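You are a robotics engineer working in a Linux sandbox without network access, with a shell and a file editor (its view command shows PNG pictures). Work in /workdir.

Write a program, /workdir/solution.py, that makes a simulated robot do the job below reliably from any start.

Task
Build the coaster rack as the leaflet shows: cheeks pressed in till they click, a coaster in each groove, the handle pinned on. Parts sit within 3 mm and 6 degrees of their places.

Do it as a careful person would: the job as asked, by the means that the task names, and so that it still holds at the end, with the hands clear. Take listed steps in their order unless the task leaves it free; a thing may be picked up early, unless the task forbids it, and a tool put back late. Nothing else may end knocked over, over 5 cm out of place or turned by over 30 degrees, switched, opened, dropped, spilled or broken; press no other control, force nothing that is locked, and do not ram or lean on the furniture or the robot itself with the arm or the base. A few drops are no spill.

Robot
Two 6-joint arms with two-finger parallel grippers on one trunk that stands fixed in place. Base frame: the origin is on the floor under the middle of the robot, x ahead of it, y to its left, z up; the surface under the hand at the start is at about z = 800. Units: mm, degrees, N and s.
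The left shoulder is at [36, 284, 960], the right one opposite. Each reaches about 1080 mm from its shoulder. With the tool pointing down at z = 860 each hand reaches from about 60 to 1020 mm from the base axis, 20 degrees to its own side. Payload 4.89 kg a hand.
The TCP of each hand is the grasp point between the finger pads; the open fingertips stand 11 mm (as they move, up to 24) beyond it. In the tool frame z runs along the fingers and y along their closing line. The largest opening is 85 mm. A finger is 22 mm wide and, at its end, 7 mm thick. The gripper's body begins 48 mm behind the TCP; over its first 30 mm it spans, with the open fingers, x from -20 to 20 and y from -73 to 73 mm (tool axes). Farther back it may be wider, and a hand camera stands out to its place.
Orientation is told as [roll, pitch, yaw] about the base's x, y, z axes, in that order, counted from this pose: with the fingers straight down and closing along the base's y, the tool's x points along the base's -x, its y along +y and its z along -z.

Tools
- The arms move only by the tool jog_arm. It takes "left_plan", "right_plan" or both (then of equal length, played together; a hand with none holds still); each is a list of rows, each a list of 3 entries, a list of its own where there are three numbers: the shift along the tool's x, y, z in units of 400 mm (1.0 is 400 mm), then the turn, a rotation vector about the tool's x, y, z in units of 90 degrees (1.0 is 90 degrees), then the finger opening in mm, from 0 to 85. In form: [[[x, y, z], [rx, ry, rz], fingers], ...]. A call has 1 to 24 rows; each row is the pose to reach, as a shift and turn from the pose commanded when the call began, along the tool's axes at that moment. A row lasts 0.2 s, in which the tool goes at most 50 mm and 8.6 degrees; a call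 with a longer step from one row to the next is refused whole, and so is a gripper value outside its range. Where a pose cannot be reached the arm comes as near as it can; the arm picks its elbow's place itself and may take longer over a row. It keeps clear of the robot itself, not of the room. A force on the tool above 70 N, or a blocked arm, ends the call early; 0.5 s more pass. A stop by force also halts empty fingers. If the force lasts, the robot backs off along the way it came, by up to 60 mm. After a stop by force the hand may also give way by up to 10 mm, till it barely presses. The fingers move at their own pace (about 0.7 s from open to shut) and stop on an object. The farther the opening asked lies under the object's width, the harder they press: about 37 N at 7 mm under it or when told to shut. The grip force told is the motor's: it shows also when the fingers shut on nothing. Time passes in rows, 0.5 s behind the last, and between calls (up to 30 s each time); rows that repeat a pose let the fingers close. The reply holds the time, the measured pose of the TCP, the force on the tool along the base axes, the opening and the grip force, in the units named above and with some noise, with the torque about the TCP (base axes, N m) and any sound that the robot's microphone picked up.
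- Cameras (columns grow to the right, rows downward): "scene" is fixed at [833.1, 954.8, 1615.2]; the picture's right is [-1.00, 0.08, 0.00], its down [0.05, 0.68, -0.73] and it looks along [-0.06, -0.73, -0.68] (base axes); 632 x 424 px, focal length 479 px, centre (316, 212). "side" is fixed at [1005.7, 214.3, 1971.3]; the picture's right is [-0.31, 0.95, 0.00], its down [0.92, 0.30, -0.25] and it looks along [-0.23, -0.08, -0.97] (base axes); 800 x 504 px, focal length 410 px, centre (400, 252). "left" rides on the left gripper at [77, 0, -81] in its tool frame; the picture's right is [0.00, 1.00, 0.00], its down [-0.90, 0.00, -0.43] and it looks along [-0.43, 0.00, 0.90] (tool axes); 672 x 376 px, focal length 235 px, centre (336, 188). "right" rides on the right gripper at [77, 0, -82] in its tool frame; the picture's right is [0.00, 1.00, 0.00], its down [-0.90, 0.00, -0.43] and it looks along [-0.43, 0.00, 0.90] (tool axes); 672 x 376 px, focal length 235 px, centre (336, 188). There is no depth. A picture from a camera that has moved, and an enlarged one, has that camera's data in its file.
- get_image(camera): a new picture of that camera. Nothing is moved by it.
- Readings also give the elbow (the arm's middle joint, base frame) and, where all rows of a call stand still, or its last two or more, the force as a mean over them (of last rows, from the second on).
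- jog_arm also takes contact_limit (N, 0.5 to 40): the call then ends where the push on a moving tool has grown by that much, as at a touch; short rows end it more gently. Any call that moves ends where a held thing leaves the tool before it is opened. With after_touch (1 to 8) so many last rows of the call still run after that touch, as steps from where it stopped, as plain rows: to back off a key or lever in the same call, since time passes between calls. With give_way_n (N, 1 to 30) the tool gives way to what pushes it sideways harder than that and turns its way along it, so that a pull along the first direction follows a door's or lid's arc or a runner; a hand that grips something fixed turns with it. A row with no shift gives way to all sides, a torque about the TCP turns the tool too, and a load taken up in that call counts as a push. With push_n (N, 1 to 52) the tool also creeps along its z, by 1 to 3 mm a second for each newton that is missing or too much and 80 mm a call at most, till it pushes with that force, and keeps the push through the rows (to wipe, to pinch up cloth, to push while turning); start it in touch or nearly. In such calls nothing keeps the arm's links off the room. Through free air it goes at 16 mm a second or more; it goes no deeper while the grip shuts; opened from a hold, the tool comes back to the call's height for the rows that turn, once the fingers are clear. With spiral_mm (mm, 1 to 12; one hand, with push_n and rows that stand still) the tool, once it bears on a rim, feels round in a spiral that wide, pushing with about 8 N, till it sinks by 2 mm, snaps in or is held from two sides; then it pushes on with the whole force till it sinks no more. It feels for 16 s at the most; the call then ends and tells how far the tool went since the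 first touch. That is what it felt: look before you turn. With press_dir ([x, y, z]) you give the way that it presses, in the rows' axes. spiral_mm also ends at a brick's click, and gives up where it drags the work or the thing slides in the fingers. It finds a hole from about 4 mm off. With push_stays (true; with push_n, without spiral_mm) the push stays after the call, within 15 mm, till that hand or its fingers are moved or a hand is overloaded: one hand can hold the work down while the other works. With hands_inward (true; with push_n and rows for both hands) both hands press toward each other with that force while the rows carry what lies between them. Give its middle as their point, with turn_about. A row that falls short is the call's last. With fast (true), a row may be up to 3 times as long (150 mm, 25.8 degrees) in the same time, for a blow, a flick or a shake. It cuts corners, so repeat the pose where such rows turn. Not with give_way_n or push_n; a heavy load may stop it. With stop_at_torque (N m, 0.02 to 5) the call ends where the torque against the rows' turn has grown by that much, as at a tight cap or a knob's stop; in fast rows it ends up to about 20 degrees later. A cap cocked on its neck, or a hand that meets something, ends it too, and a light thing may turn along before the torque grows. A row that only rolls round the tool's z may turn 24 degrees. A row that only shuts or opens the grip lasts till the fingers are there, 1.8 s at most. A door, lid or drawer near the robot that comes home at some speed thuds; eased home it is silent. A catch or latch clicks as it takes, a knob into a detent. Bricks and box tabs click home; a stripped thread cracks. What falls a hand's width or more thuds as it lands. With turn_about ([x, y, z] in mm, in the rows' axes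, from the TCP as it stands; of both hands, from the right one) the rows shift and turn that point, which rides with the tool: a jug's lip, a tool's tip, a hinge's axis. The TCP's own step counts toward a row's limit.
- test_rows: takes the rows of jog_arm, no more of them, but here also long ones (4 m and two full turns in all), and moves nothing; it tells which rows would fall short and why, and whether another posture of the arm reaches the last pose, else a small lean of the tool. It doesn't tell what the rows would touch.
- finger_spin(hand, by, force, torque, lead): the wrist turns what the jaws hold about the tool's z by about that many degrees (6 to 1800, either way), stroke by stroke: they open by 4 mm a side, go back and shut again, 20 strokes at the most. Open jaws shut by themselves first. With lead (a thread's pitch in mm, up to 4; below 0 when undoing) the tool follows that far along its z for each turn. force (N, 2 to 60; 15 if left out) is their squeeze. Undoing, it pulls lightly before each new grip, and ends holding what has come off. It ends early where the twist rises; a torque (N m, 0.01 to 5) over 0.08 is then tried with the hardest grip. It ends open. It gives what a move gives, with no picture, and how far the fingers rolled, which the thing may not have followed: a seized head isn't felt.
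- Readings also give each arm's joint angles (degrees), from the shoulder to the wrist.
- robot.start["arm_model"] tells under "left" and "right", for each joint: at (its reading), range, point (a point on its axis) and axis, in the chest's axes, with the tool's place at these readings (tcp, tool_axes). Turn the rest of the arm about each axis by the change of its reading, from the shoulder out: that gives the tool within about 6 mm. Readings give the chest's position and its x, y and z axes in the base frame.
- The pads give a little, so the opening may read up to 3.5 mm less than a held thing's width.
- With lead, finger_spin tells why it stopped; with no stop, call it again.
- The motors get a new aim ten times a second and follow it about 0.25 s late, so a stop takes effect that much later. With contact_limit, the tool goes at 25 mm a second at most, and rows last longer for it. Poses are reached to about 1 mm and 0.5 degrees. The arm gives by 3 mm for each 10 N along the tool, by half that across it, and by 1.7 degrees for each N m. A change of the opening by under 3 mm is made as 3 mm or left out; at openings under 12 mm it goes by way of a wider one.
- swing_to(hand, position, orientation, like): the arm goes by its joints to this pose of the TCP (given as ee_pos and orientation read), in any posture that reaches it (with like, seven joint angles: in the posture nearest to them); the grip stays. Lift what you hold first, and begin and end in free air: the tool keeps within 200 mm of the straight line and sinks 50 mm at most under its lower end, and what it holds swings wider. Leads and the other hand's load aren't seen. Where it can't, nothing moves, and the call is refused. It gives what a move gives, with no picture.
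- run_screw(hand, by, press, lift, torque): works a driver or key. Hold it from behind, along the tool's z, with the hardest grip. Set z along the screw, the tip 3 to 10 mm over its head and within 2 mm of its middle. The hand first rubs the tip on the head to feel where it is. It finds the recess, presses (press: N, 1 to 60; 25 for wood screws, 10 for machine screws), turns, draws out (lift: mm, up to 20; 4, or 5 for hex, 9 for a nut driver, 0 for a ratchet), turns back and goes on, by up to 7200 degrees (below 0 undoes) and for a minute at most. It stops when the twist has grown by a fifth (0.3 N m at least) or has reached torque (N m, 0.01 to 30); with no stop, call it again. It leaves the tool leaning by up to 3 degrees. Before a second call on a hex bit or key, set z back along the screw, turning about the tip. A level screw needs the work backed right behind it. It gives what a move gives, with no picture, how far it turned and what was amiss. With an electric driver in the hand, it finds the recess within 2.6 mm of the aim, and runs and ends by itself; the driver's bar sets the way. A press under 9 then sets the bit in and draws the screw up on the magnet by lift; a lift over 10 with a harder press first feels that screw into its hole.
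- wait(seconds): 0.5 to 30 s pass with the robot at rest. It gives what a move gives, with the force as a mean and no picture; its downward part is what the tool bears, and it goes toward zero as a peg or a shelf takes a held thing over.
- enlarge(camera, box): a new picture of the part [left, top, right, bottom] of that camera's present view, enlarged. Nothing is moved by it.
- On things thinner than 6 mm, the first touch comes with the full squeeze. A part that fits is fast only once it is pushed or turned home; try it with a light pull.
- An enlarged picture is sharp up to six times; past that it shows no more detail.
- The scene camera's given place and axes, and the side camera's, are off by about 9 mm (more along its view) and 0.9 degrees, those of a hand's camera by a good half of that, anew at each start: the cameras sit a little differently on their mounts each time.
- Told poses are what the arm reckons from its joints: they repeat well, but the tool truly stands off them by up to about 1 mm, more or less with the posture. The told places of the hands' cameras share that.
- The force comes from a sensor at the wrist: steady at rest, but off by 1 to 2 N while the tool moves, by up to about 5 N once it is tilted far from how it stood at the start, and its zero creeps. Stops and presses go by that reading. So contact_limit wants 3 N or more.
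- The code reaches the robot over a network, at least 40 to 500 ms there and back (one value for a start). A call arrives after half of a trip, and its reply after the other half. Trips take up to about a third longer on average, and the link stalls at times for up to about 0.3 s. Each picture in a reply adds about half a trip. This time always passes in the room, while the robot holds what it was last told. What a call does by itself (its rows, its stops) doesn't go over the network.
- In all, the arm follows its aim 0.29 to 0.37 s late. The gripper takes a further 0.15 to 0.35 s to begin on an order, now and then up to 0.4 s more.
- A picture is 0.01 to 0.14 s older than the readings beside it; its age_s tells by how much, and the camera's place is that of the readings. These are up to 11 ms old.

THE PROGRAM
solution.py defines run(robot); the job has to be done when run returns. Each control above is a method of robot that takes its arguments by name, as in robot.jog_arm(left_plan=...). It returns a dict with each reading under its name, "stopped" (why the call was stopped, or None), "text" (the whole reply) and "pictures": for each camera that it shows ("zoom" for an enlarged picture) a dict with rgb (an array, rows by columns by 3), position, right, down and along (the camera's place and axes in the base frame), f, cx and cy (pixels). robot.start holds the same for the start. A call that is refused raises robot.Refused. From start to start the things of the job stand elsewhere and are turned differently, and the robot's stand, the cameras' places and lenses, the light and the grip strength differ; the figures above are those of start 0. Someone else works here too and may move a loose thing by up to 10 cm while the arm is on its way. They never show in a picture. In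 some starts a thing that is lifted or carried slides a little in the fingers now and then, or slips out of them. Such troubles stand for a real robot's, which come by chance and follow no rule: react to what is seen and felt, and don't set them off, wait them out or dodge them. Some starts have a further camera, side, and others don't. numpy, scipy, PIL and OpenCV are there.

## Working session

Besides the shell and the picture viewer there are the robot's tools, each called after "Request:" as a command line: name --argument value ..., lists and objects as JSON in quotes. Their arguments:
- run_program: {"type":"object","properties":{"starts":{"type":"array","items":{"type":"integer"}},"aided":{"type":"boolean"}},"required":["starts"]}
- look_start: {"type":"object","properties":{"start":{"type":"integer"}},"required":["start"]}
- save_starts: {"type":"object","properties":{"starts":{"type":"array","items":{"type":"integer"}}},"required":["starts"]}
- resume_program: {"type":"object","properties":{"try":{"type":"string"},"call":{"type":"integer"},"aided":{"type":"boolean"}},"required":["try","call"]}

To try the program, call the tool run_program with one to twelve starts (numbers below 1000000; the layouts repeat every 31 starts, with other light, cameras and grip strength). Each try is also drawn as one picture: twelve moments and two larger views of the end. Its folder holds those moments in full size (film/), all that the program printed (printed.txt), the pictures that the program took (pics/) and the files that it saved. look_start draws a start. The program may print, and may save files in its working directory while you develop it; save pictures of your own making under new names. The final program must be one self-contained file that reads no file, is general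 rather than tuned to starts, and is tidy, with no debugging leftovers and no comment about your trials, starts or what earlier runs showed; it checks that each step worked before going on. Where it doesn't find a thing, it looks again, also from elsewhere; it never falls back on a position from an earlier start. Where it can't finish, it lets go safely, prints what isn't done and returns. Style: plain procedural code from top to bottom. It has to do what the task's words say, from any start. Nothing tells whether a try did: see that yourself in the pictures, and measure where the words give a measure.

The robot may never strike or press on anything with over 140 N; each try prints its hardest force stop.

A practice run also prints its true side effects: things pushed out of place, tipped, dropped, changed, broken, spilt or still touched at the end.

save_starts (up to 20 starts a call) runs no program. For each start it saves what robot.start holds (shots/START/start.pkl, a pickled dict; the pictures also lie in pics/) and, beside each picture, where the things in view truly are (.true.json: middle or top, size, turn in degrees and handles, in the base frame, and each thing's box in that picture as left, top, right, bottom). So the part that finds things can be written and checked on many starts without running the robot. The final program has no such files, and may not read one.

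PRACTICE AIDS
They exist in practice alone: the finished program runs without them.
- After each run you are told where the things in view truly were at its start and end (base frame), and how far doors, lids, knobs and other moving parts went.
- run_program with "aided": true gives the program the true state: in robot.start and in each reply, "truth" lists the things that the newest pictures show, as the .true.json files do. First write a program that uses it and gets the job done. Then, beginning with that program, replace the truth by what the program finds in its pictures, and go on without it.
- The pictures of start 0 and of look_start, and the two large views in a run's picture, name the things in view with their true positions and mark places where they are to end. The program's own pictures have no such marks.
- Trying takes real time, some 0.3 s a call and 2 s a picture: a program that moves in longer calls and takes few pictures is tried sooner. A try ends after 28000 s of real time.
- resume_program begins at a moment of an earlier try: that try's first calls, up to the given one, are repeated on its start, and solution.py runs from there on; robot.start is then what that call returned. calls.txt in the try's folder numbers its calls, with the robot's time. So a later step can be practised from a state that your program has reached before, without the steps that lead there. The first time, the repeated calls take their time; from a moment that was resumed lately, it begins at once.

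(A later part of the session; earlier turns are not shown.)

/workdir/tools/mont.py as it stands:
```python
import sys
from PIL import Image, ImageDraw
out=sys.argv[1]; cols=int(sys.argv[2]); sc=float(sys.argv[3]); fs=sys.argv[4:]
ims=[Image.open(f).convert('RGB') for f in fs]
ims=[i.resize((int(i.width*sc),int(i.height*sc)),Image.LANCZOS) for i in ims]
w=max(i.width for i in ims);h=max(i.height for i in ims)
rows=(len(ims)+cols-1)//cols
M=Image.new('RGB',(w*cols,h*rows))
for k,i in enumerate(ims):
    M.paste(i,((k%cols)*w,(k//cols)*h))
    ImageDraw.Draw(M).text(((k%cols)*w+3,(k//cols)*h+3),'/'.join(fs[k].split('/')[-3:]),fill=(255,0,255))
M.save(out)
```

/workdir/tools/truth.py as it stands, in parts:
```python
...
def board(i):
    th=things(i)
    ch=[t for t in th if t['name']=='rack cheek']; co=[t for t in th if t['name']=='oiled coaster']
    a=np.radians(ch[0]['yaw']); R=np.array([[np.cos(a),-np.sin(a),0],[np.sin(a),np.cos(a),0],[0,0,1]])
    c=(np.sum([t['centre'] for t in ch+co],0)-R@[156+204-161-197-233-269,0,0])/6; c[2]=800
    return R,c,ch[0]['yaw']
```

```bash
cd /workdir; grep -v "true pine\|sync" runs/013_start1/printed.txt | cut -c1-150 | head -48; ls runs/013_start1/pics | grep png | tr '\n' ' '; cd runs/013_start1/pics; python /workdir/tools/mont.py /workdir/view/a.png 3 0.9 $(ls *zoom*.png | sed -n '1p;2p;4p;5p;7p;8p;9p;10p;12p;15p;16p;20p')
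```

```text
[23.6, -43.8, 0.0, 110.6, 67.1, 90.0, 23.6] [-212.0, -531.1, 1266.9] [159.7, -230.3, 1179.5]
touch 17.2 at [-79.05 -27.29 150.1 ] cmd [-78.96 -27.94 150.11] F [-0.07  0.92  1.3 ] w 12.0 {'stopped': 'stopped in row 7 (left hand): '}
press 21.2 at [-78.77 -27.29 146.4 ] cmd [-79. -28. 137.] F [ 0.71  0.57 18.8 ] w 12.0 {'heard': 'snap'}
touch 38.0 at [ 78.77 -28.57 158.1 ] cmd [ 78.98 -28.07 158.1 ] F [-0.35  0.35  1.2 ] w 12.0 {'stopped': 'stopped in row 4 (left hand): '}
press 43.6 at [ 78.84 -27.51 146.6 ] cmd [ 79. -28. 137.] F [ 0.71 -2.83 18.1 ] w 12.0 {'heard': 'snap'}
at handle 56.6 at [-0.64 63.71 42.1 ] cmd [-0.  64.  41.5] F [0.21 0.35 0.3 ] w 56.4 {}
grip 58.8 at [-0.64 63.71 42.2 ] cmd [-0.  64.  41.5] F [0.21 0.21 0.4 ] w 44.1 {}
staged 71.2 at [179.96  -9.97  49.7 ] cmd [179.45 -10.05  49.68] F [0.   0.57 1.5 ] w 44.1 {'stopped': 'stopped in row 10 (left hand):'}
    true rack handle [179.68 -10.54  29.  ] 135.0 1
touch 91.6 at [ 45.33 -64.42 113.9 ] cmd [ 45.02 -64.03 113.9 ] F [0.42 0.99 1.2 ] w 12.0 {'stopped': 'stopped in row 6 (left hand): '}
touch 113.4 at [ 14.99 -63.64 113.2 ] cmd [ 14.98 -63.96 113.2 ] F [0.57 0.99 1.  ] w 12.0 {'stopped': 'stopped in row 5 (left hand): '}
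touch 135.2 at [-14.85 -63.5  114.2 ] cmd [-15.19 -63.75 114.2 ] F [0.99 0.42 1.5 ] w 12.0 {'stopped': 'stopped in row 5 (left hand): '}
touch 156.4 at [-45.4  -63.78 125.8 ] cmd [-45.05 -63.95 125.8 ] F [ 0.85  0.85 -0.8 ] w 12.0 {'stopped': 'stopped in row 4 (left hand): '}
grip 169.8 at [179.75 -10.04  50.1 ] cmd [180.  -10.   49.7] F [0.07 0.35 0.9 ] w 44.1 {}
above 177.6 at [ -0.21 -28.21 194.2 ] cmd [ -0.08 -28.09 194.38] F [-0.14  0.   -0.3 ] w 44.1 {}
touch 181.7 at [ -0.42 -28.14 155.5 ] cmd [ -0.01 -28.01 155.5 ] F [ 0.07 -0.07  1.  ] w 44.1 {'stopped': 'stopped in row 15 (left hand):'}
press 183.3 at [ -0.21 -27.93 155.5 ] cmd [  0.  -28.  154.5] F [-0.21 -0.49  2.9 ] w 44.1 {}
press 184.6 at [ -0.07 -27.79 155.5 ] cmd [  0.  -28.  152.5] F [-0.35 -0.78  6.9 ] w 44.1 {}
press 186.0 at [ -0.07 -27.65 155.5 ] cmd [  0.  -28.  150.5] F [-0.14 -1.7  10.7 ] w 44.1 {}
relax 187.2 at [  0.   -27.58 155.6 ] cmd [  0.  -28.  154.5] F [-0.21 -0.64  3.3 ] w 44.1 {}
    true rack handle [  0.07 -27.51 135.  ] -135.0 0
at pin 201.2 at [346.34   0.14  29.  ] cmd [346.36  -0.39  29.41] F [ 0.21 -0.07  0.4 ] w 30.0 {}
grip 203.2 at [346.34   0.14  29.  ] cmd [346.36  -0.39  29.41] F [0.07 0.07 0.5 ] w 16.0 {}
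before 215.0 at [139.23 -28.5  165.9 ] cmd [139.69 -28.2  165.72] F [0.64 0.21 0.4 ] w 16.0 {}
134 216.8 at [133.22 -27.29 165.8 ] cmd [134.  -28.  165.6] F [ 0.35  0.07 -0.2 ] w 16.0 {}
132 218.2 at [131.88 -27.22 165.8 ] cmd [132.  -28.  165.6] F [0.42 0.28 0.1 ] w 16.0 {}
130 219.5 at [129.54 -27.86 165.8 ] cmd [130.  -28.  165.6] F [0.78 0.64 0.  ] w 16.0 {}
128 220.9 at [127.42 -27.44 165.7 ] cmd [128.  -28.  165.6] F [ 0.64  0.64 -0.1 ] w 16.0 {}
126 222.2 at [125.94 -27.37 165.7 ] cmd [126.  -28.  165.6] F [0.99 0.71 0.  ] w 16.0 {}
124 223.6 at [123.32 -27.58 165.6 ] cmd [124.  -28.  165.6] F [0.42 0.85 0.4 ] w 16.0 {}
120 225.0 at [119.78 -27.58 165.8 ] cmd [120.  -28.  165.6] F [0.71 0.42 0.  ] w 16.0 {}
116 226.3 at [115.68 -27.86 165.8 ] cmd [116.  -28.  165.6] F [ 0.57  0.42 -0.6 ] w 16.0 {}
112 227.7 at [111.44 -27.72 165.7 ] cmd [112.  -28.  165.6] F [ 0.21  0.64 -0.2 ] w 16.0 {}
110 229.1 at [110.1  -27.93 165.6 ] cmd [110.  -28.  165.6] F [0.57 0.28 0.1 ] w 16.0 {}
108 230.4 at [107.69 -27.79 165.3 ] cmd [108.  -28.  165.6] F [0.28 0.85 0.2 ] w 16.0 {}
107 231.8 at [106.28 -27.65 165.3 ] cmd [107.  -28.  165.6] F [0.49 0.21 0.4 ] w 16.0 {}
106 233.2 at [105.22 -27.58 165.3 ] cmd [106.  -28.  165.6] F [ 0.35  0.78 -0.2 ] w 16.0 {}
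105 234.6 at [105.22 -27.58 165.4 ] cmd [105.  -28.  165.6] F [ 0.42  0.28 -0.3 ] w 16.0 {}
104 235.9 at [104.3  -27.65 165.4 ] cmd [104.  -28.  165.6] F [3.04 1.06 0.1 ] w 16.0 {}
103 237.4 at [103.73 -27.65 165.4 ] cmd [103.  -28.  165.6] F [ 2.97  0.71 -0.1 ] w 16.0 {}
102 238.7 at [103.38 -27.29 165.9 ] cmd [102.  -28.  165.6] F [ 4.74 -0.21  0.8 ] w 16.0 {}
    true tusk pin [188.16  71.49  16.  ] -8.0 7
    true tusk pin [ 83.51 -27.51 145.  ] -135.0 0
at pin 254.5 at [177.63  85.14  38.2 ] cmd [177.92  85.7   38.41] F [-0.35  0.35  0.4 ] w 30.0 {}
grip 256.3 at [177.63  85.14  38.3 ] cmd [177.92  85.7   38.41] F [-0.35  0.35  0.4 ] w 16.0 {}
before 268.9 at [-139.94  -28.5   165.3 ] cmd [-139.97  -28.2   165.48] F [-0.14  0.42  0.1 ] w 16.0 {}
134 270.7 at [-134.35  -28.43  165.3 ] cmd [-134.   -28.   165.6] F [-0.21  0.49  0.5 ] w 16.0 {}
132 272.1 at [-132.23  -27.58  165.1 ] cmd [-132.   -28.   165.6] F [-0.35  0.07 -0.3 ] w 16.0 {}
000_left.png 000_right.png 000_scene.png 000_side.png 033_zoom.png 039_zoom.png 048_zoom.png 108_zoom.png 109_zoom.png 112_zoom.png 119_zoom.png 126_zoom.png 129_zoom.png 134_zoom.png 135_zoom.png 155_zoom.png 156_zoom.png 166_zoom.png 169_zoom.png 174_zoom.png 175_zoom.png 195_zoom.png 196_zoom.png 200_zoom.png 201_zoom.png 
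```

View /workdir/view/a.png

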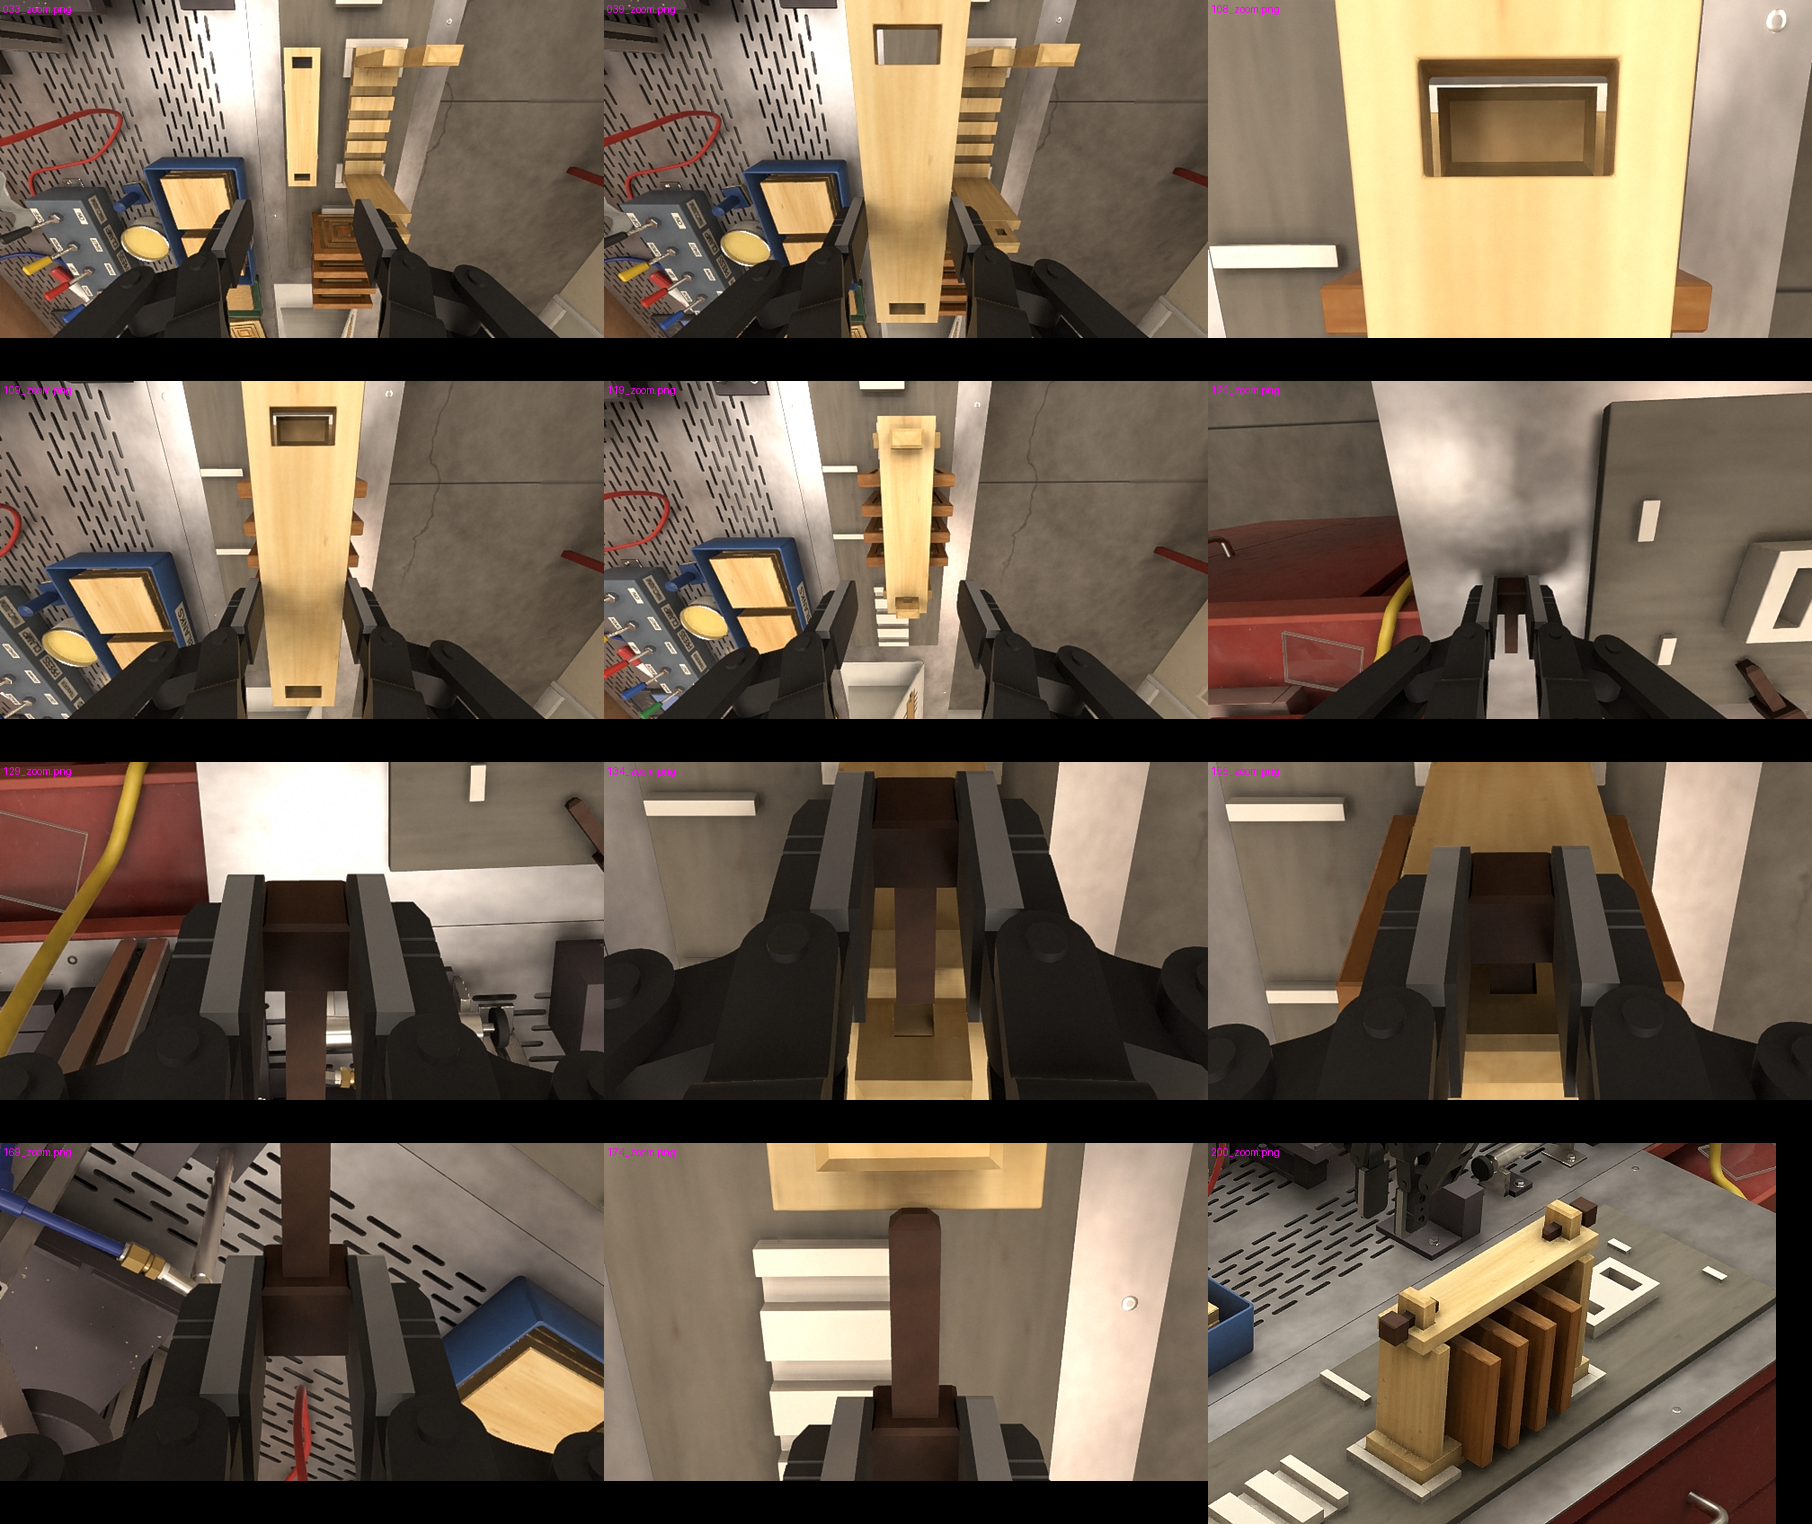

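```bash
mkdir -p /workdir/src; cd /workdir; cat > src/a_base.py <<'E'
import itertools
from types import SimpleNamespace

import cv2
import numpy as np
from scipy.spatial.transform import Rotation


# ---------------------------------------------------------------- frames

def frame(x=0, y=0, z=0, yaw=0, pitch=0, roll=0):
    pose = np.eye(4)
    pose[:3, :3] = Rotation.from_euler('xyz', [roll, pitch, yaw], degrees=True).as_matrix()
    pose[:3, 3] = x, y, z
    return pose


def twist(six):
    """The pose of a shift (mm) and a rotation vector (degrees)."""
    pose = np.eye(4)
    pose[:3, :3] = cv2.Rodrigues(np.radians(np.asarray(six[3:], float)))[0]
    pose[:3, 3] = six[:3]
    return pose


def untwist(pose):
    return np.r_[pose[:3, 3], Rotation.from_matrix(pose[:3, :3]).as_rotvec(degrees=True)]


def place(pose, points):
    return np.asarray(points, float) @ pose[:3, :3].T + pose[:3, 3]


def shifted(pose, shift):
    return frame(*shift) @ pose


def gap(a, b):
    """Distance and angle between two poses."""
    six = untwist(inv(a) @ b)
    return norm(six[:3]), norm(six[3:])


inv, norm = np.linalg.inv, np.linalg.norm
DOWN = frame(pitch=180)
UP = np.array([0., 0., 1.])
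E
cat > src/b_arm.py <<'E'


# ---------------------------------------------------------------- the arms

def measured(job, side=None):
    side = side or job.side
    roll, pitch, yaw = job.reading[side + '_orientation']
    return frame(*job.reading[side + '_ee_pos'], yaw, pitch, roll) @ DOWN


def arm_chain(job, joints):
    """The tool's pose and each joint's point and axis at these joint angles."""
    model, pose, points, axes = job.arm, job.chest, [], []
    for point, axis, turn in zip(np.array(model['point']), np.array(model['axis']), joints - model['at']):
        points.append(place(pose, point))
        axes.append(pose[:3, :3] @ axis)
        pose = pose @ twist([*point, *(axis * turn)]) @ twist([*-point, 0, 0, 0])
    tool = np.eye(4)
    tool[:3, :3], tool[:3, 3] = np.transpose(model['tool_axes']), model['tcp']
    return pose @ tool, np.array(points), np.array(axes)


def solve_joints(job, pose):
    """Joint angles for a tool pose in the arm's present posture, or None."""
    joints = np.array(job.reading[job.side + '_joint angles'], float)
    for _ in range(40):
        tool, points, axes = arm_chain(job, joints)
        miss = np.r_[pose[:3, 3] - tool[:3, 3],
                     200 * Rotation.from_matrix(pose[:3, :3] @ tool[:3, :3].T).as_rotvec()]
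        if norm(miss) < 1:
            joints[6] = (joints[6] + 180) % 360 - 180
            low, high = np.transpose(job.arm['range'])
            margin = np.minimum(3, high - low)
            return joints if np.all((joints >= low + margin) & (joints <= high - margin)) else None
        slopes = np.c_[np.cross(axes, tool[:3, 3] - points), 200 * axes].T
        change = np.degrees(np.linalg.solve(slopes.T @ slopes + 50 * np.eye(7), slopes.T @ miss))
        joints += change * np.minimum(1, [15] * 6 + [90] / np.ones(1)) if False else np.clip(change, -STRIDE, STRIDE)
    return None


STRIDE = np.array([20, 12, 0, 15, 20, 20, 90])


def between(start, end, step):
    """Evenly spaced poses on the straight way from start to end."""
    six = untwist(inv(start) @ end)
    count = int(max(1, np.ceil(norm(six[:3]) / step), np.ceil(norm(six[3:]) / 8)))
    return [start @ twist(six * k / count) for k in range(1, count + 1)]


def rows_to(start, poses, opening):
    sixes = [untwist(inv(start) @ pose) for pose in poses]
    return [[(six[:3] / 400).tolist(), (six[3:] / 90).tolist(), float(opening)] for six in sixes]


def jog(job, way, opening=None, step=35, hold=2, free=False, side=None, **options):
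    """Moves the tool through the poses of way; tells whether it got to the end.

    Rows count from the commanded pose, so that pose is kept in job.aim. With
    free, the way ends in free air and the aim is drawn toward the reading.
    """
    side = side or job.side
    if opening is not None:
        job.opening[side] = opening
    poses = [job.aim[side]]
    for pose in way:
        poses += between(poses[-1], pose, step)
    poses = poses[1:] + poses[-1:] * hold
    job.heard = ''
    while poses:
        start = job.aim[side]
        count = min(len(poses), 24 if len(poses) <= 24 else 21)
        while gap(start, poses[count - 1])[1] > 150:
            count -= 1
        batch, poses = poses[:count], poses[count:]
        job.reading = job.robot.jog_arm(**{side + '_plan': rows_to(start, batch, job.opening[side])}, **options)
        job.heard += str(job.reading.get('heard') or '')
        now = measured(job, side)
        if job.reading['stopped']:
            line = [fine for a, b in zip([start] + batch, batch) for fine in [a] + between(a, b, .25)]
            job.aim[side] = min(line, key=lambda pose: norm(pose[:3, 3] - now[:3, 3]))
            return False
        if any('out of reach' in key for key in job.reading):
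            job.aim[side] = now
            return False
        job.aim[side] = batch[-1]
    if free:
        error = untwist(inv(job.aim[side]) @ now)
        share = 1 if norm(error[:3]) > 1.3 or norm(error[3:]) > .7 else .4
        job.aim[side] = job.aim[side] @ twist(share * error)
    return True


def set_fingers(job, opening):
    jog(job, [job.aim[job.side]], opening, hold=1)
    return job.reading[job.side + '_gripper_width']


def swing(job, start, end):
    """Poses from start to end that turn the wrist the way its range allows."""
    first, last = solve_joints(job, start), solve_joints(job, end)
    turn = 0
    if first is not None and last is not None:
        turn = (last[6] - first[6]) * job.arm['axis'][6][2] + (last[0] - first[0]) * job.arm['axis'][0][2]
    rest = untwist(inv(start) @ frame(yaw=-turn) @ end)[3:]
    count = int(abs(turn) // 40) + 1
    poses = []
    for share in np.arange(1, count + 1) / count:
        pose = frame(yaw=turn * share) @ start @ twist([0, 0, 0, *(rest * share)])
        pose[:3, 3] = start[:3, 3] + share * (end[:3, 3] - start[:3, 3])
        poses.append(pose)
    return poses


def lifted(pose, height):
    return shifted(pose, UP * max(0, height - pose[2, 3]))
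E
sed -i 's/joints += change \* np.minimum.*else np.clip/joints += np.clip/' src/b_arm.py
cat > ex9.py <<'E'
import pickle
np.set_printoptions(suppress=True,linewidth=200,precision=1)
def proj(c,P):
    d=np.asarray(P,float)-c['position']; z=d@c['along']
    return np.stack([c['cx']+c['f']*(d@c['right'])/z,c['cy']+c['f']*(d@c['down'])/z],-1)
def run(robot):
    st=robot.start
    job=SimpleNamespace(robot=robot,reading=st,side='left',aim={},opening={'left':85,'right':85},arm=st['arm_model']['left'],chest=frame(*st['chest position']))
    for s in ('left','right'): job.aim[s]=measured(job,s)
    th=st['truth']; ch=[t for t in th if t['name']=='rack cheek']; co=[t for t in th if t['name']=='oiled coaster']
    yaw=(ch+co)[0]['yaw']; Rb=frame(yaw=yaw)
    if len(ch+co)==6: c=(np.sum([t['centre'] for t in ch+co],0)-place(Rb,[156+204-161-197-233-269,0,0]))/6
    else: c=np.array([t for t in th if t['name']=='rack kit board'][0]['centre'])
    K=frame(c[0],c[1],800,yaw)
    out=[]
    cam0=st['pictures']['left']; T0=measured(job)
    mount=inv(T0)@np.r_[np.c_[cam0['right'],cam0['down'],cam0['along'],cam0['position']],[[0,0,0,1]]]
    def shot(tag,target=None,k=1):
        if target is None:
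            r=robot.get_image(camera='left'); z=r['pictures']['left']; job.truth=r.get('truth')
        else:
            C=measured(job)@mount; c=dict(position=C[:3,3],right=C[:3,0],down=C[:3,1],along=C[:3,2],f=cam0['f'],cx=336,cy=188)
            hw=np.array([336,188.]); u=np.clip(proj(c,place(K,target)),hw/k,2*hw-hw/k)
            r=robot.enlarge(camera='left',box=[int(v) for v in (*(u-hw/k),*(u+hw/k))]); z=r['pictures']['zoom']
        out.append(dict(tag=tag,tool=measured(job),width=job.reading['left_gripper_width'],pic=z,truth=r.get('truth')))
    def travel(T,h=1090,**kw):
        a=lifted(job.aim['left'],h); b=lifted(T,h)
        ok=jog(job,[a]+swing(job,a,b)+[T],free=True,**kw)
        if not ok: print('NOT OK',job.reading['text'][-300:])
    def tr(tag,names=('cheek','oiled','tusk','handle','foot')):
        print(tag,job.reading['t'],'; '.join(f"{t['name'].split()[-1][:4]} {place(inv(K),t['centre']).round().astype(int).tolist()} {(t['yaw']-yaw+180)%360-180:.0f}/{t['tilt']}" for t in job.reading.get('truth',[]) if any(n in t['name'] for n in names)))
    tr('start')
    a=lifted(job.aim['right'],1180)
    jog(job,[a,frame(160,-230,1180)@DOWN],side='right')
    jog(job,[lifted(job.aim['left'],1130)])
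    for x in (-150,40,250):
        travel(K@frame(x,20,290,90)@DOWN,1090); shot('over')
        shot('over2',[x+(60 if x>0 else -20),10,10],1.6)
    def vp(target,psi,lean,dist):
        R=K@frame(*target,psi,lean)@DOWN
        return R@frame(-77+dist*.122,0,81-dist*.993)
    for psi,lean,d in ((0,-25,300),(180,-25,300),(90,0,260)):
        travel(vp([0,-28,29],psi,lean,d),1030); shot('cal'); shot('cal2',[0,-28,29],2)
    G=lambda x,y,z: K@frame(x,y,z,90)@DOWN
    def log(tag): print(tag,job.reading['t'],place(inv(K),measured(job)[:3,3]),job.reading['left_gripper_width'],job.reading['left_grip_force'],job.heard,(job.reading['stopped'] or '')[:120])
    for x0,x1 in ((156,-79),(204,79)):
        travel(G(x0,0,200),1030,opening=26); shot('cheek hover',[x0,0,110],1.5)
        jog(job,[G(x0,0,143)],step=25); set_fingers(job,0); log('grip')
        ok=jog(job,[G(x0,0,185),G(x1,-28,185),G(x1,-28,168)],free=True,step=25); log('above'); shot('cheek held'); shot('cheek held2',[x1,-45,70],2)
        if not ok or job.reading['left_gripper_width']<5: tr('LOST'); break
        jog(job,[G(x1,-28,146)],step=3,contact_limit=5); log('touch')
        jog(job,[G(x1,-28,139)],step=1); log('press')
        jog(job,[G(x1,-28,149)]); set_fingers(job,26); jog(job,[G(x1,-28,200)],free=True)
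    else:
      C=lambda x,y,z: K@frame(x,y-31,85+z,0,0,12)@frame(0,0,24,90)@DOWN
      for x0,x1 in ((-161,45),(-197,15),(-233,-15),(-269,-45)):
        travel(C(x0,0,50),1030,opening=22); shot('coaster hover',[x0,-10,90],1.5)
        jog(job,[C(x0,0,0)],step=20); set_fingers(job,0); log('grip')
        ok=jog(job,[C(x0,0,165),C(x1,-28,165),C(x1,-28,25)],free=True,step=25); log('above'); shot('coaster held'); shot('coaster held2',[x1,-60,70],2)
        if not ok or job.reading['left_gripper_width']<5: tr('LOST'); break
        jog(job,[C(x1,-28,2)],step=3,contact_limit=5); log('touch')
        set_fingers(job,17); jog(job,[C(x1,-28,110)],free=True)
    for x in (-150,40,250):
        travel(K@frame(x,20,290,90)@DOWN,1090,opening=85); shot('end')
    job.reading=dict(job.reading,truth=job.truth); tr('end')
    pickle.dump(dict(K=K,start=st,shots=out),open('survey.pkl','wb'))
E
cat src/a_base.py src/b_arm.py ex9.py > solution.py
python - <<'E'
exec(open('/workdir/solution.py').read())
import time
for i in (0,3,5,24):
    st=pickle.load(open(f'/workdir/shots/{i}/start.pkl','rb'))
    job=SimpleNamespace(reading=st,side='left',arm=st['arm_model']['left'],chest=frame(*st['chest position']))
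    import sys; sys.path.insert(0,'/workdir/tools'); from truth import board
    R,c,yaw=board(i); K=frame(*c,yaw); t=time.time()
    for p in ((-150,20,290,90),(372,93,30,0),(372,93,30,180),(0,-120,30,90),(0,-28,230,0,-25),(0,-28,230,180,-25)): print(i,p,solve_joints(job,K@frame(*p)@DOWN))
    print(time.time()-t)
E
```

```text
0 (-150, 20, 290, 90) [ 15.2  51.4   0.   22.7  74.2  90.  -29.8]
0 (372, 93, 30, 0) [ 51.8  63.5   0.   38.  101.5  90.  -83.1]
0 (372, 93, 30, 180) [ 51.8  63.5   0.   38.  101.5  90.   96.9]
0 (0, -120, 30, 90) [ 20.8  32.1   0.   97.1 129.3  90.  -24.2]
0 (0, -28, 230, 0, -25) [  16.6   37.6    0.    56.3   81.3   68.2 -120.8]
0 (0, -28, 230, 180, -25) [ 31.6  32.2   0.   69.7 108.1 114.3  75.3]
0.01077127456665039
3 (-150, 20, 290, 90) [-43.8 -17.4   0.  112.3  94.9  90.  -43.8]
3 (372, 93, 30, 0) [ 26.9  23.7   0.  111.3 135.   90.  -63.1]
3 (372, 93, 30, 180) [ 26.9  23.6   0.  111.5 135.1  90.  116.9]
3 (0, -120, 30, 90) None
3 (0, -28, 230, 0, -25) [ -43.6  -25.9    0.   125.1   81.3   72.2 -136.4]
3 (0, -28, 230, 180, -25) [ -7.  -26.    0.  130.5 107.8 114.8  82.3]
0.009708166122436523
5 (-150, 20, 290, 90) [-48.5  -3.9   0.  101.5  97.6  90.  -48.5]
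5 (372, 93, 30, 0) [ 15.   21.9   0.  114.1 136.   90.  -75. ]
5 (372, 93, 30, 180) [ 15.   21.9   0.  114.1 136.   90.  105. ]
5 (0, -120, 30, 90) [-49.7 -13.5   0.  153.7 140.2  90.  -49.7]
5 (0, -28, 230, 0, -25) [ -49.1  -11.4    0.   115.3   84.4   73.9 -141.9]
5 (0, -28, 230, 180, -25) [-22.5 -18.9   0.  128.3 119.5 113.   65.4]
0.010158538818359375
24 (-150, 20, 290, 90) [-48.5  -3.9   0.  101.6  97.7  90.  -48.5]
24 (372, 93, 30, 0) [ 15.   21.9   0.  114.1 136.   90.  -75. ]
24 (372, 93, 30, 180) [ 15.   21.9   0.  114.1 136.   90.  105. ]
24 (0, -120, 30, 90) [-49.7 -13.5   0.  153.7 140.2  90.  -49.6]
24 (0, -28, 230, 0, -25) [ -49.1  -11.5    0.   115.3   84.4   73.9 -141.8]
24 (0, -28, 230, 180, -25) [-22.5 -18.8   0.  128.3 119.6 113.   65.5]
0.011054515838623047
```

```bash
cd /workdir; python - <<'E'
s=open('ex9.py').read()
a=s.index("    def vp("); b=s.index("    for psi,lean,d in")
vp=s[a:b]; s=s[:a]+s[b:]
vp+='''    def over(x):
        for lean,d in ((0,365),(-8,365),(-16,365),(-24,365)):
            T=vp([x,-10,10],90,lean,d)
            if solve_joints(job,T) is not None and solve_joints(job,T)[3]>14: return T
        print('no view'); return T
'''
s=s.replace("    tr('start')\n","    tr('start')\n"+vp)
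s=s.replace("travel(K@frame(x,20,290,90)@DOWN,1090","travel(over(x),1030")
open('ex9.py','w').write(s)
E
cat src/a_base.py src/b_arm.py ex9.py > solution.py
```

```text
(no output)
```

Request:
run_program --starts '[32,34,36]' --aided true

```text
start 32: the program ran to its end; ended at 175 s after 92 calls; force stops 0; side effects: none; picture: runs/014_start32/film.png
truly, at the start (base frame, mm): oiled coaster middle [947.0, 247.0, 859.0], turned -135.0 degrees; oiled coaster middle [921.0, 222.0, 859.0], turned -135.0 degrees; oiled coaster middle [896.0, 196.0, 859.0], turned -135.0 degrees; oiled coaster middle [870.0, 171.0, 859.0], turned -135.0 degrees; tusk pin middle [674.0, -127.0, 816.0], turned -8.0 degrees; tusk pin middle [524.0, -201.0, 807.0], turned 133.0 degrees; rack handle middle [802.0, 11.0, 822.0], turned -135.0 degrees; rack cheek middle [646.0, -54.0, 884.0], turned -135.0 degrees; rack cheek middle [612.0, -88.0, 884.0], turned -135.0 degrees; rack foot middle [737.0, 77.0, 819.0], turned -135.0 degrees; clamp pad middle [702.0, -255.0, 830.0], slid to -0.0 (shut 0.0, open 30.0); rack kit board middle [757.0, 57.0, 811.0], turned -135.0 degrees; cork scrap middle [580.0, -491.0, 879.0], turned -135.0 degrees; short grey plastic strip middle [496.0, -451.0, 808.0], turned -135.0 degrees; clear acrylic offcut middle [453.0, -387.0, 755.0], turned -153.0 degrees; black suction head middle [677.0, -458.0, 885.0], turned -135.0 degrees
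truly, at the end (base frame, mm): oiled coaster middle [769.0, 108.0, 864.0], turned -135.0 degrees; oiled coaster middle [748.0, 87.0, 864.0], turned -135.0 degrees; oiled coaster middle [726.0, 66.0, 864.0], turned -135.0 degrees; oiled coaster middle [705.0, 44.0, 864.0], turned -135.0 degrees; tusk pin middle [674.0, -127.0, 816.0], turned -8.0 degrees; tusk pin middle [524.0, -201.0, 807.0], turned 133.0 degrees; rack handle middle [802.0, 11.0, 822.0], turned -135.0 degrees; rack cheek middle [792.0, 132.0, 890.0], turned -135.0 degrees; rack cheek middle [681.0, 20.0, 890.0], turned -135.0 degrees; clamp pad middle [702.0, -255.0, 830.0], slid to -0.0 (shut 0.0, open 30.0); press platen middle [854.0, -278.0, 946.0], slid to -0.0 (shut 0.0, open 70.0); rack foot middle [736.0, 76.0, 819.0], turned -135.0 degrees; grooved pine coaster middle [781.0, -377.0, 864.0], turned -135.0 degrees; black suction head middle [677.0, -458.0, 885.0], turned -135.0 degrees; rack kit board middle [757.0, 57.0, 811.0], turned -135.0 degrees; transfer pusher middle [716.0, -459.0, 873.0], slid to -0.0 (shut 0.0, open 122.0)
truly, parts that move: clamp pad slides from 0 (shut) to 30 (open) mm: -0 at the start, -0 to -0 on the way, -0 at the end; press platen slides from 0 (shut) to 70 (open) mm: -0 at the start, -0 to -0 on the way, -0 at the end; transfer pusher slides from 0 (shut) to 122 (open) mm: -0 at the start, -0 to -0 on the way, -0 at the end; fittings drawer slides from 0 (shut) to 340 (open) mm: 0 at the start, 0 to 0 on the way, 0 at the end
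start 0.0 coas [-269, 0, 59] 0/0; coas [-233, 0, 59] 0/0; coas [-197, 0, 59] 0/0; coas [-161, 0, 59] 0/0; pin [188, 72, 16] 127/7; pin [347, 18, 7] -92/7; hand [0, 65, 22] 0/0; chee [156, 0, 84] 0/0; chee [204, 0, 84] 0/0; foot [-1, -28, 19] 0/0
grip 42.2 [155.7   0.1 143. ] 12.1 23.2  
above 46.1 [-79.2 -27.6 168.1] 12.1 23.7  
touch 49.3 [-79.  -27.7 150.5] 12.1 24.0  stopped in row 9 (left hand): the force on the tool changed by as much as was asked; the commanded pose now lies on the 
press 53.0 [-79.1 -27.5 149. ] 12.1 23.6 snap 
grip 65.6 [203.9  -0.2 143.1] 12.1 23.5  
above 68.7 [ 78.4 -27.8 168.4] 12.1 23.6  
touch 71.3 [ 78.8 -28.1 158.6] 12.1 23.3  stopped in row 6 (left hand): the force on the tool changed by as much as was asked; the commanded pose now lies on the 
press 76.6 [ 79.1 -27.4 148.8] 12.1 24.1 snap 
grip 89.3 [-161.   -36.   108.4] 12.1 24.0  
above 95.0 [ 45.4 -64.  133.7] 12.1 23.3  
touch 98.5 [ 45.3 -63.6 113.4] 12.1 24.1  stopped in row 10 (left hand): the force on the tool changed by as much as was asked; the commanded pose now lies on the
grip 110.3 [-197.4  -35.8  107.9] 12.1 23.4  
above 116.0 [ 15.2 -63.6 133.1] 12.1 23.4  
touch 119.3 [ 15.  -63.8 112.6] 12.1 24.3  stopped in row 10 (left hand): the force on the tool changed by as much as was asked; the commanded pose now lies on the
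grip 130.9 [-233.1  -36.   108.1] 12.1 23.2  
above 136.6 [-15.  -63.6 133.3] 12.1 24.5  
touch 139.9 [-14.9 -63.5 113.1] 12.1 23.8  stopped in row 9 (left hand): the force on the tool changed by as much as was asked; the commanded pose now lies on the 
grip 151.4 [-269.3  -35.4  108.3] 12.1 24.0  
above 158.2 [-44.9 -63.5 133.1] 12.1 23.9  
touch 161.5 [-44.9 -63.5 113.1] 12.1 23.8  stopped in row 9 (left hand): the force on the tool changed by as much as was asked; the commanded pose now lies on the 
end 174.7 coas [-45, -27, 64] 0/0; coas [-15, -27, 64] 0/0; coas [15, -28, 64] 0/0; coas [45, -27, 64] 0/0; pin [188, 72, 16] 127/7; pin [347, 18, 7] -92/7; hand [0, 65, 22] 0/0; chee [-78, -28, 90] 0/0; chee [79, -27, 90] 0/0; foot [1, -28, 19] 0/0

start 34: the program ran to its end; ended at 163 s after 91 calls; force stops 0; side effects: none; picture: runs/014_start34/film.png
truly, at the start (base frame, mm): oiled coaster middle [395.0, 694.0, 859.0], turned -90.0 degrees; oiled coaster middle [395.0, 658.0, 859.0], turned -90.0 degrees; oiled coaster middle [395.0, 622.0, 859.0], turned -90.0 degrees; oiled coaster middle [395.0, 586.0, 859.0], turned -90.0 degrees; tusk pin middle [478.0, 228.0, 815.0], turned -166.0 degrees; tusk pin middle [501.0, 144.0, 807.0], turned 80.0 degrees; rack handle middle [506.0, 628.0, 812.0], turned -84.0 degrees; rack cheek middle [395.0, 269.0, 884.0], turned -90.0 degrees; rack cheek middle [395.0, 221.0, 884.0], turned -90.0 degrees; rack foot middle [367.0, 425.0, 819.0], turned -90.0 degrees; rack kit board middle [395.0, 425.0, 811.0], turned -90.0 degrees; cork scrap middle [657.0, -88.0, 879.0], turned -90.0 degrees; clamp pad middle [577.0, 166.0, 830.0], slid to -0.0 (shut 0.0, open 30.0); short grey plastic strip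 middle [570.0, -118.0, 808.0], turned -90.0 degrees; cork scrap middle [677.0, -89.0, 879.0], turned -90.0 degrees; black suction head middle [703.0, 5.0, 885.0], turned -90.0 degrees
truly, at the end (base frame, mm): oiled coaster middle [367.0, 470.0, 864.0], turned -90.0 degrees; oiled coaster middle [367.0, 440.0, 864.0], turned -90.0 degrees; oiled coaster middle [367.0, 410.0, 864.0], turned -90.0 degrees; oiled coaster middle [367.0, 381.0, 864.0], turned -90.0 degrees; tusk pin middle [478.0, 228.0, 815.0], turned -166.0 degrees; tusk pin middle [501.0, 144.0, 807.0], turned 80.0 degrees; rack handle middle [506.0, 628.0, 812.0], turned -84.0 degrees; rack cheek middle [367.0, 504.0, 890.0], turned -90.0 degrees; rack cheek middle [367.0, 346.0, 890.0], turned -90.0 degrees; clamp pad middle [577.0, 166.0, 830.0], slid to -0.0 (shut 0.0, open 30.0); press platen middle [701.0, 257.0, 946.0], slid to -0.0 (shut 0.0, open 70.0); rack foot middle [367.0, 425.0, 819.0], turned -90.0 degrees; grooved pine coaster middle [719.0, 135.0, 864.0], turned -90.0 degrees; rack kit board middle [395.0, 425.0, 811.0], turned -90.0 degrees; black suction head middle [703.0, 5.0, 885.0], turned -90.0 degrees; transfer pusher middle [731.0, 31.0, 873.0], slid to -0.0 (shut 0.0, open 122.0)
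truly, parts that move: clamp pad slides from 0 (shut) to 30 (open) mm: -0 at the start, -0 to -0 on the way, -0 at the end; press platen slides from 0 (shut) to 70 (open) mm: -0 at the start, -0 to -0 on the way, -0 at the end; transfer pusher slides from 0 (shut) to 122 (open) mm: -0 at the start, -0 to -0 on the way, -0 at the end; fittings drawer slides from 0 (shut) to 340 (open) mm: 0 at the start, 0 to 0 on the way, 0 at the end
start 0.0 coas [-269, 0, 59] 0/0; coas [-233, 0, 59] 0/0; coas [-197, 0, 59] 0/0; coas [-161, 0, 59] 0/0; pin [197, 83, 15] -76/10; pin [281, 106, 7] 170/90; hand [-203, 111, 12] 6/10; chee [156, 0, 84] 0/0; chee [204, 0, 84] 0/0; foot [0, -28, 19] 0/0
NOT OK er_width: 85.1
right_grip_force: 0.1
right_joint angles: [23.7, -43.6, 0.0, 110.4, 66.9, 89.9, 23.7]
right_elbow: [-211.1, -531.1, 1267.9]
left joints allow a turn about the tool's z of: [120.0, -230.0]
chest position: [0.1, 0.1, 960.1]
chest axes: [[1.0, 0.0, 0.0], [0.0, 1.0, 0.0], [0.0, 0.0, 1.0]]
grip 34.0 [156.5  -0.  142.3] 12.0 29.1  
above 37.8 [-78.9 -28.1 167.7] 12.0 29.1  
touch 41.0 [-79.2 -28.  149.5] 12.0 29.2  stopped in row 9 (left hand): the force on the tool changed by as much as was asked; the commanded pose now lies on the 
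press 44.5 [-79.3 -27.4 147.8] 12.0 28.8 snap 
grip 56.9 [203.8   0.5 143.3] 12.0 28.7  
above 59.9 [ 78.3 -27.6 168.4] 12.0 29.0  
touch 63.0 [ 78.4 -27.3 150.5] 12.0 28.7  stopped in row 9 (left hand): the force on the tool changed by as much as was asked; the commanded pose now lies on the 
press 66.7 [ 78.6 -27.  148.6] 12.0 28.7 snap 
grip 78.9 [-161.2  -36.   108.8] 12.0 29.1  
above 84.6 [ 44.9 -64.5 133.7] 12.0 28.6  
touch 87.8 [ 44.2 -63.7 113.8] 12.0 29.7  stopped in row 9 (left hand): the force on the tool changed by as much as was asked; the commanded pose now lies on the 
grip 98.9 [-196.9  -35.9  109.1] 12.0 29.2  
above 104.6 [ 15.3 -64.1 134.2] 12.0 28.9  
touch 107.9 [ 14.8 -63.7 114.1] 12.0 29.0  stopped in row 9 (left hand): the force on the tool changed by as much as was asked; the commanded pose now lies on the 
grip 119.3 [-233.2  -36.2  108.4] 12.0 28.2  
above 124.9 [-15.1 -63.9 133. ] 12.0 28.7  
touch 128.2 [-15.3 -63.9 113.5] 12.0 29.3  stopped in row 9 (left hand): the force on the tool changed by as much as was asked; the commanded pose now lies on the 
grip 139.1 [-269.3  -36.   108.1] 12.0 28.7  
above 145.8 [-45.3 -64.3 133.6] 12.0 29.0  
touch 149.1 [-45.2 -64.5 113. ] 12.0 29.0  stopped in row 9 (left hand): the force on the tool changed by as much as was asked; the commanded pose now lies on the 
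end 162.1 coas [-45, -28, 64] 0/0; coas [-15, -28, 64] 0/0; coas [15, -28, 64] 0/0; coas [44, -28, 64] 0/0; pin [197, 83, 15] -76/10; pin [281, 106, 7] 170/90; hand [-203, 111, 12] 6/10; chee [-79, -28, 90] 0/0; chee [79, -28, 90] 0/0; foot [0, -28, 19] 0/0

start 36: the program ran to its end; ended at 160 s after 92 calls; force stops 0; side effects: none; picture: runs/014_start36/film.png
truly, at the start (base frame, mm): oiled coaster middle [445.0, 794.0, 859.0], turned -90.0 degrees; oiled coaster middle [445.0, 758.0, 859.0], turned -90.0 degrees; oiled coaster middle [445.0, 722.0, 859.0], turned -90.0 degrees; oiled coaster middle [445.0, 686.0, 859.0], turned -90.0 degrees; tusk pin middle [380.0, 293.0, 816.0], turned -139.0 degrees; tusk pin middle [451.0, 181.0, 807.0], turned 156.0 degrees; rack handle middle [509.0, 525.0, 822.0], turned -90.0 degrees; rack cheek middle [445.0, 369.0, 884.0], turned -90.0 degrees; rack cheek middle [445.0, 321.0, 884.0], turned -90.0 degrees; rack foot middle [417.0, 525.0, 819.0], turned -90.0 degrees; rack kit board middle [445.0, 525.0, 811.0], turned -90.0 degrees; cork scrap middle [708.0, 12.0, 879.0], turned -90.0 degrees; short grey plastic strip middle [620.0, -18.0, 808.0], turned -90.0 degrees; cork scrap middle [728.0, 11.0, 879.0], turned -90.0 degrees; long grey plastic bar middle [620.0, -81.0, 809.0], turned -90.0 degrees; grey plastic plate middle [656.0, -20.0, 807.0], turned -90.0 degrees
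truly, at the end (base frame, mm): oiled coaster middle [417.0, 570.0, 864.0], turned -90.0 degrees; oiled coaster middle [417.0, 540.0, 864.0], turned -90.0 degrees; oiled coaster middle [418.0, 510.0, 864.0], turned -90.0 degrees; oiled coaster middle [418.0, 480.0, 864.0], turned -90.0 degrees; tusk pin middle [380.0, 293.0, 816.0], turned -139.0 degrees; tusk pin middle [451.0, 181.0, 807.0], turned 156.0 degrees; rack handle middle [509.0, 525.0, 822.0], turned -90.0 degrees; rack cheek middle [417.0, 604.0, 890.0], turned -90.0 degrees; rack cheek middle [417.0, 446.0, 890.0], turned -90.0 degrees; clamp pad middle [627.0, 266.0, 830.0], slid to -0.0 (shut 0.0, open 30.0); press platen middle [751.0, 357.0, 946.0], slid to -0.0 (shut 0.0, open 70.0); rack foot middle [417.0, 525.0, 819.0], turned -90.0 degrees; grooved pine coaster middle [769.0, 235.0, 864.0], turned -90.0 degrees; black suction head middle [753.0, 105.0, 885.0], turned -90.0 degrees; rack kit board middle [445.0, 525.0, 811.0], turned -90.0 degrees; transfer pusher middle [781.0, 131.0, 873.0], slid to -0.0 (shut 0.0, open 122.0)
truly, parts that move: clamp pad slides from 0 (shut) to 30 (open) mm: -0 at the start, -0 to -0 on the way, -0 at the end; press platen slides from 0 (shut) to 70 (open) mm: -0 at the start, -0 to -0 on the way, -0 at the end; fittings drawer slides from 0 (shut) to 340 (open) mm: 0 at the start, 0 to 0 on the way, 0 at the end; transfer pusher slides from 0 (shut) to 122 (open) mm: -0 at the start, -0 to -0 on the way, -0 at the end
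start 0.0 coas [-269, 0, 59] 0/0; coas [-233, 0, 59] 0/0; coas [-197, 0, 59] 0/0; coas [-161, 0, 59] 0/0; pin [232, -65, 16] -49/7; pin [344, 6, 7] -114/7; hand [0, 64, 22] 0/0; chee [156, 0, 84] 0/0; chee [204, 0, 84] 0/0; foot [0, -28, 19] 0/0
grip 38.5 [156.1  -0.1 143. ] 12.0 21.1  
above 42.2 [-79.1 -28.4 167.9] 12.0 20.4  
touch 45.1 [-79.1 -28.2 150.3] 12.0 20.3  stopped in row 9 (left hand): the force on the tool changed by as much as was asked; the commanded pose now lies on the 
press 48.6 [-79.5 -27.8 147.4] 12.0 21.3 snap 
grip 60.2 [204.3  -0.6 143.1] 12.0 20.5  
above 63.1 [ 78.6 -28.3 168.1] 12.0 20.4  
touch 65.3 [ 78.7 -28.  159.1] 12.0 21.2  stopped in row 5 (left hand): the force on the tool changed by as much as was asked; the commanded pose now lies on the 
press 70.7 [ 78.7 -27.8 147.1] 12.0 20.8 snap 
grip 82.2 [-160.9  -36.4  108.7] 12.0 21.1  
above 87.8 [ 45.2 -63.8 133.8] 12.0 21.3  
touch 90.7 [ 45.  -63.4 113.5] 12.0 20.6  stopped in row 9 (left hand): the force on the tool changed by as much as was asked; the commanded pose now lies on the 
grip 100.9 [-197.6  -36.   109. ] 12.0 21.2  
above 106.5 [ 15.1 -63.8 133.8] 12.0 21.1  
touch 109.3 [ 14.9 -63.7 114. ] 12.0 21.1  stopped in row 9 (left hand): the force on the tool changed by as much as was asked; the commanded pose now lies on the 
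grip 119.7 [-233.1  -35.9  108.4] 12.0 21.0  
above 125.3 [-14.7 -64.4 133.5] 12.0 21.5  
touch 128.2 [-15.  -64.3 113.5] 12.0 20.7  stopped in row 9 (left hand): the force on the tool changed by as much as was asked; the commanded pose now lies on the 
grip 138.4 [-268.9  -36.2  108.4] 12.0 20.7  
above 144.9 [-44.7 -64.3 133.4] 12.0 20.6  
touch 147.9 [-45.1 -64.  113.6] 12.0 20.8  stopped in row 9 (left hand): the force on the tool changed by as much as was asked; the commanded pose now lies on the 
end 159.8 coas [-45, -28, 64] 0/0; coas [-15, -28, 64] 0/0; coas [15, -27, 64] 0/0; coas [45, -27, 64] 0/0; pin [232, -65, 16] -49/7; pin [344, 6, 7] -114/7; hand [0, 64, 22] 0/0; chee [-79, -28, 90] 0/0; chee [79, -28, 90] 0/0; foot [0, -28, 19] 0/0
```

```bash
cd /workdir; cat > tools/sv.py <<'E'
import pickle,sys,numpy as np,cv2
def mont(ims,cols,sc,out):
    ims=[cv2.resize(i,None,fx=sc,fy=sc,interpolation=cv2.INTER_AREA if sc<1 else cv2.INTER_CUBIC) for i in ims]
    h=max(i.shape[0] for i in ims); w=max(i.shape[1] for i in ims); rows=-(-len(ims)//cols)
    M=np.zeros((h*rows,w*cols,3),np.uint8)
    for k,i in enumerate(ims):
        if i.ndim==2: i=np.dstack([i]*3)
        M[k//cols*h:k//cols*h+i.shape[0],k%cols*w:k%cols*w+i.shape[1]]=i
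    cv2.imwrite(out,M[...,::-1])
if __name__=='__main__':
    d=pickle.load(open(sys.argv[1],'rb')); idx=eval(sys.argv[2])
    print([(k,s['tag']) for k,s in enumerate(d['shots'])])
    mont([d['shots'][k]['pic']['rgb'] for k in idx],3,float(sys.argv[3]),'view/a.png')
E
python tools/sv.py runs/014_start34/survey.pkl "[0,2,4,6,8,10,12,13,14,18,19,31]" 0.85; ls -la runs/014_start34/survey.pkl; df -h . | tail -1
```

```text
[(0, 'over'), (1, 'over2'), (2, 'over'), (3, 'over2'), (4, 'over'), (5, 'over2'), (6, 'cal'), (7, 'cal2'), (8, 'cal'), (9, 'cal2'), (10, 'cal'), (11, 'cal2'), (12, 'cheek hover'), (13, 'cheek held'), (14, 'cheek held2'), (15, 'cheek hover'), (16, 'cheek held'), (17, 'cheek held2'), (18, 'coaster hover'), (19, 'coaster held'), (20, 'coaster held2'), (21, 'coaster hover'), (22, 'coaster held'), (23, 'coaster held2'), (24, 'coaster hover'), (25, 'coaster held'), (26, 'coaster held2'), (27, 'coaster hover'), (28, 'coaster held'), (29, 'coaster held2'), (30, 'end'), (31, 'end'), (32, 'end')]
-rw-r--r-- 1 agent agent 28647629 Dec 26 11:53 runs/014_start34/survey.pkl
/dev/vda        252G  2.0G   80G   3% /
```

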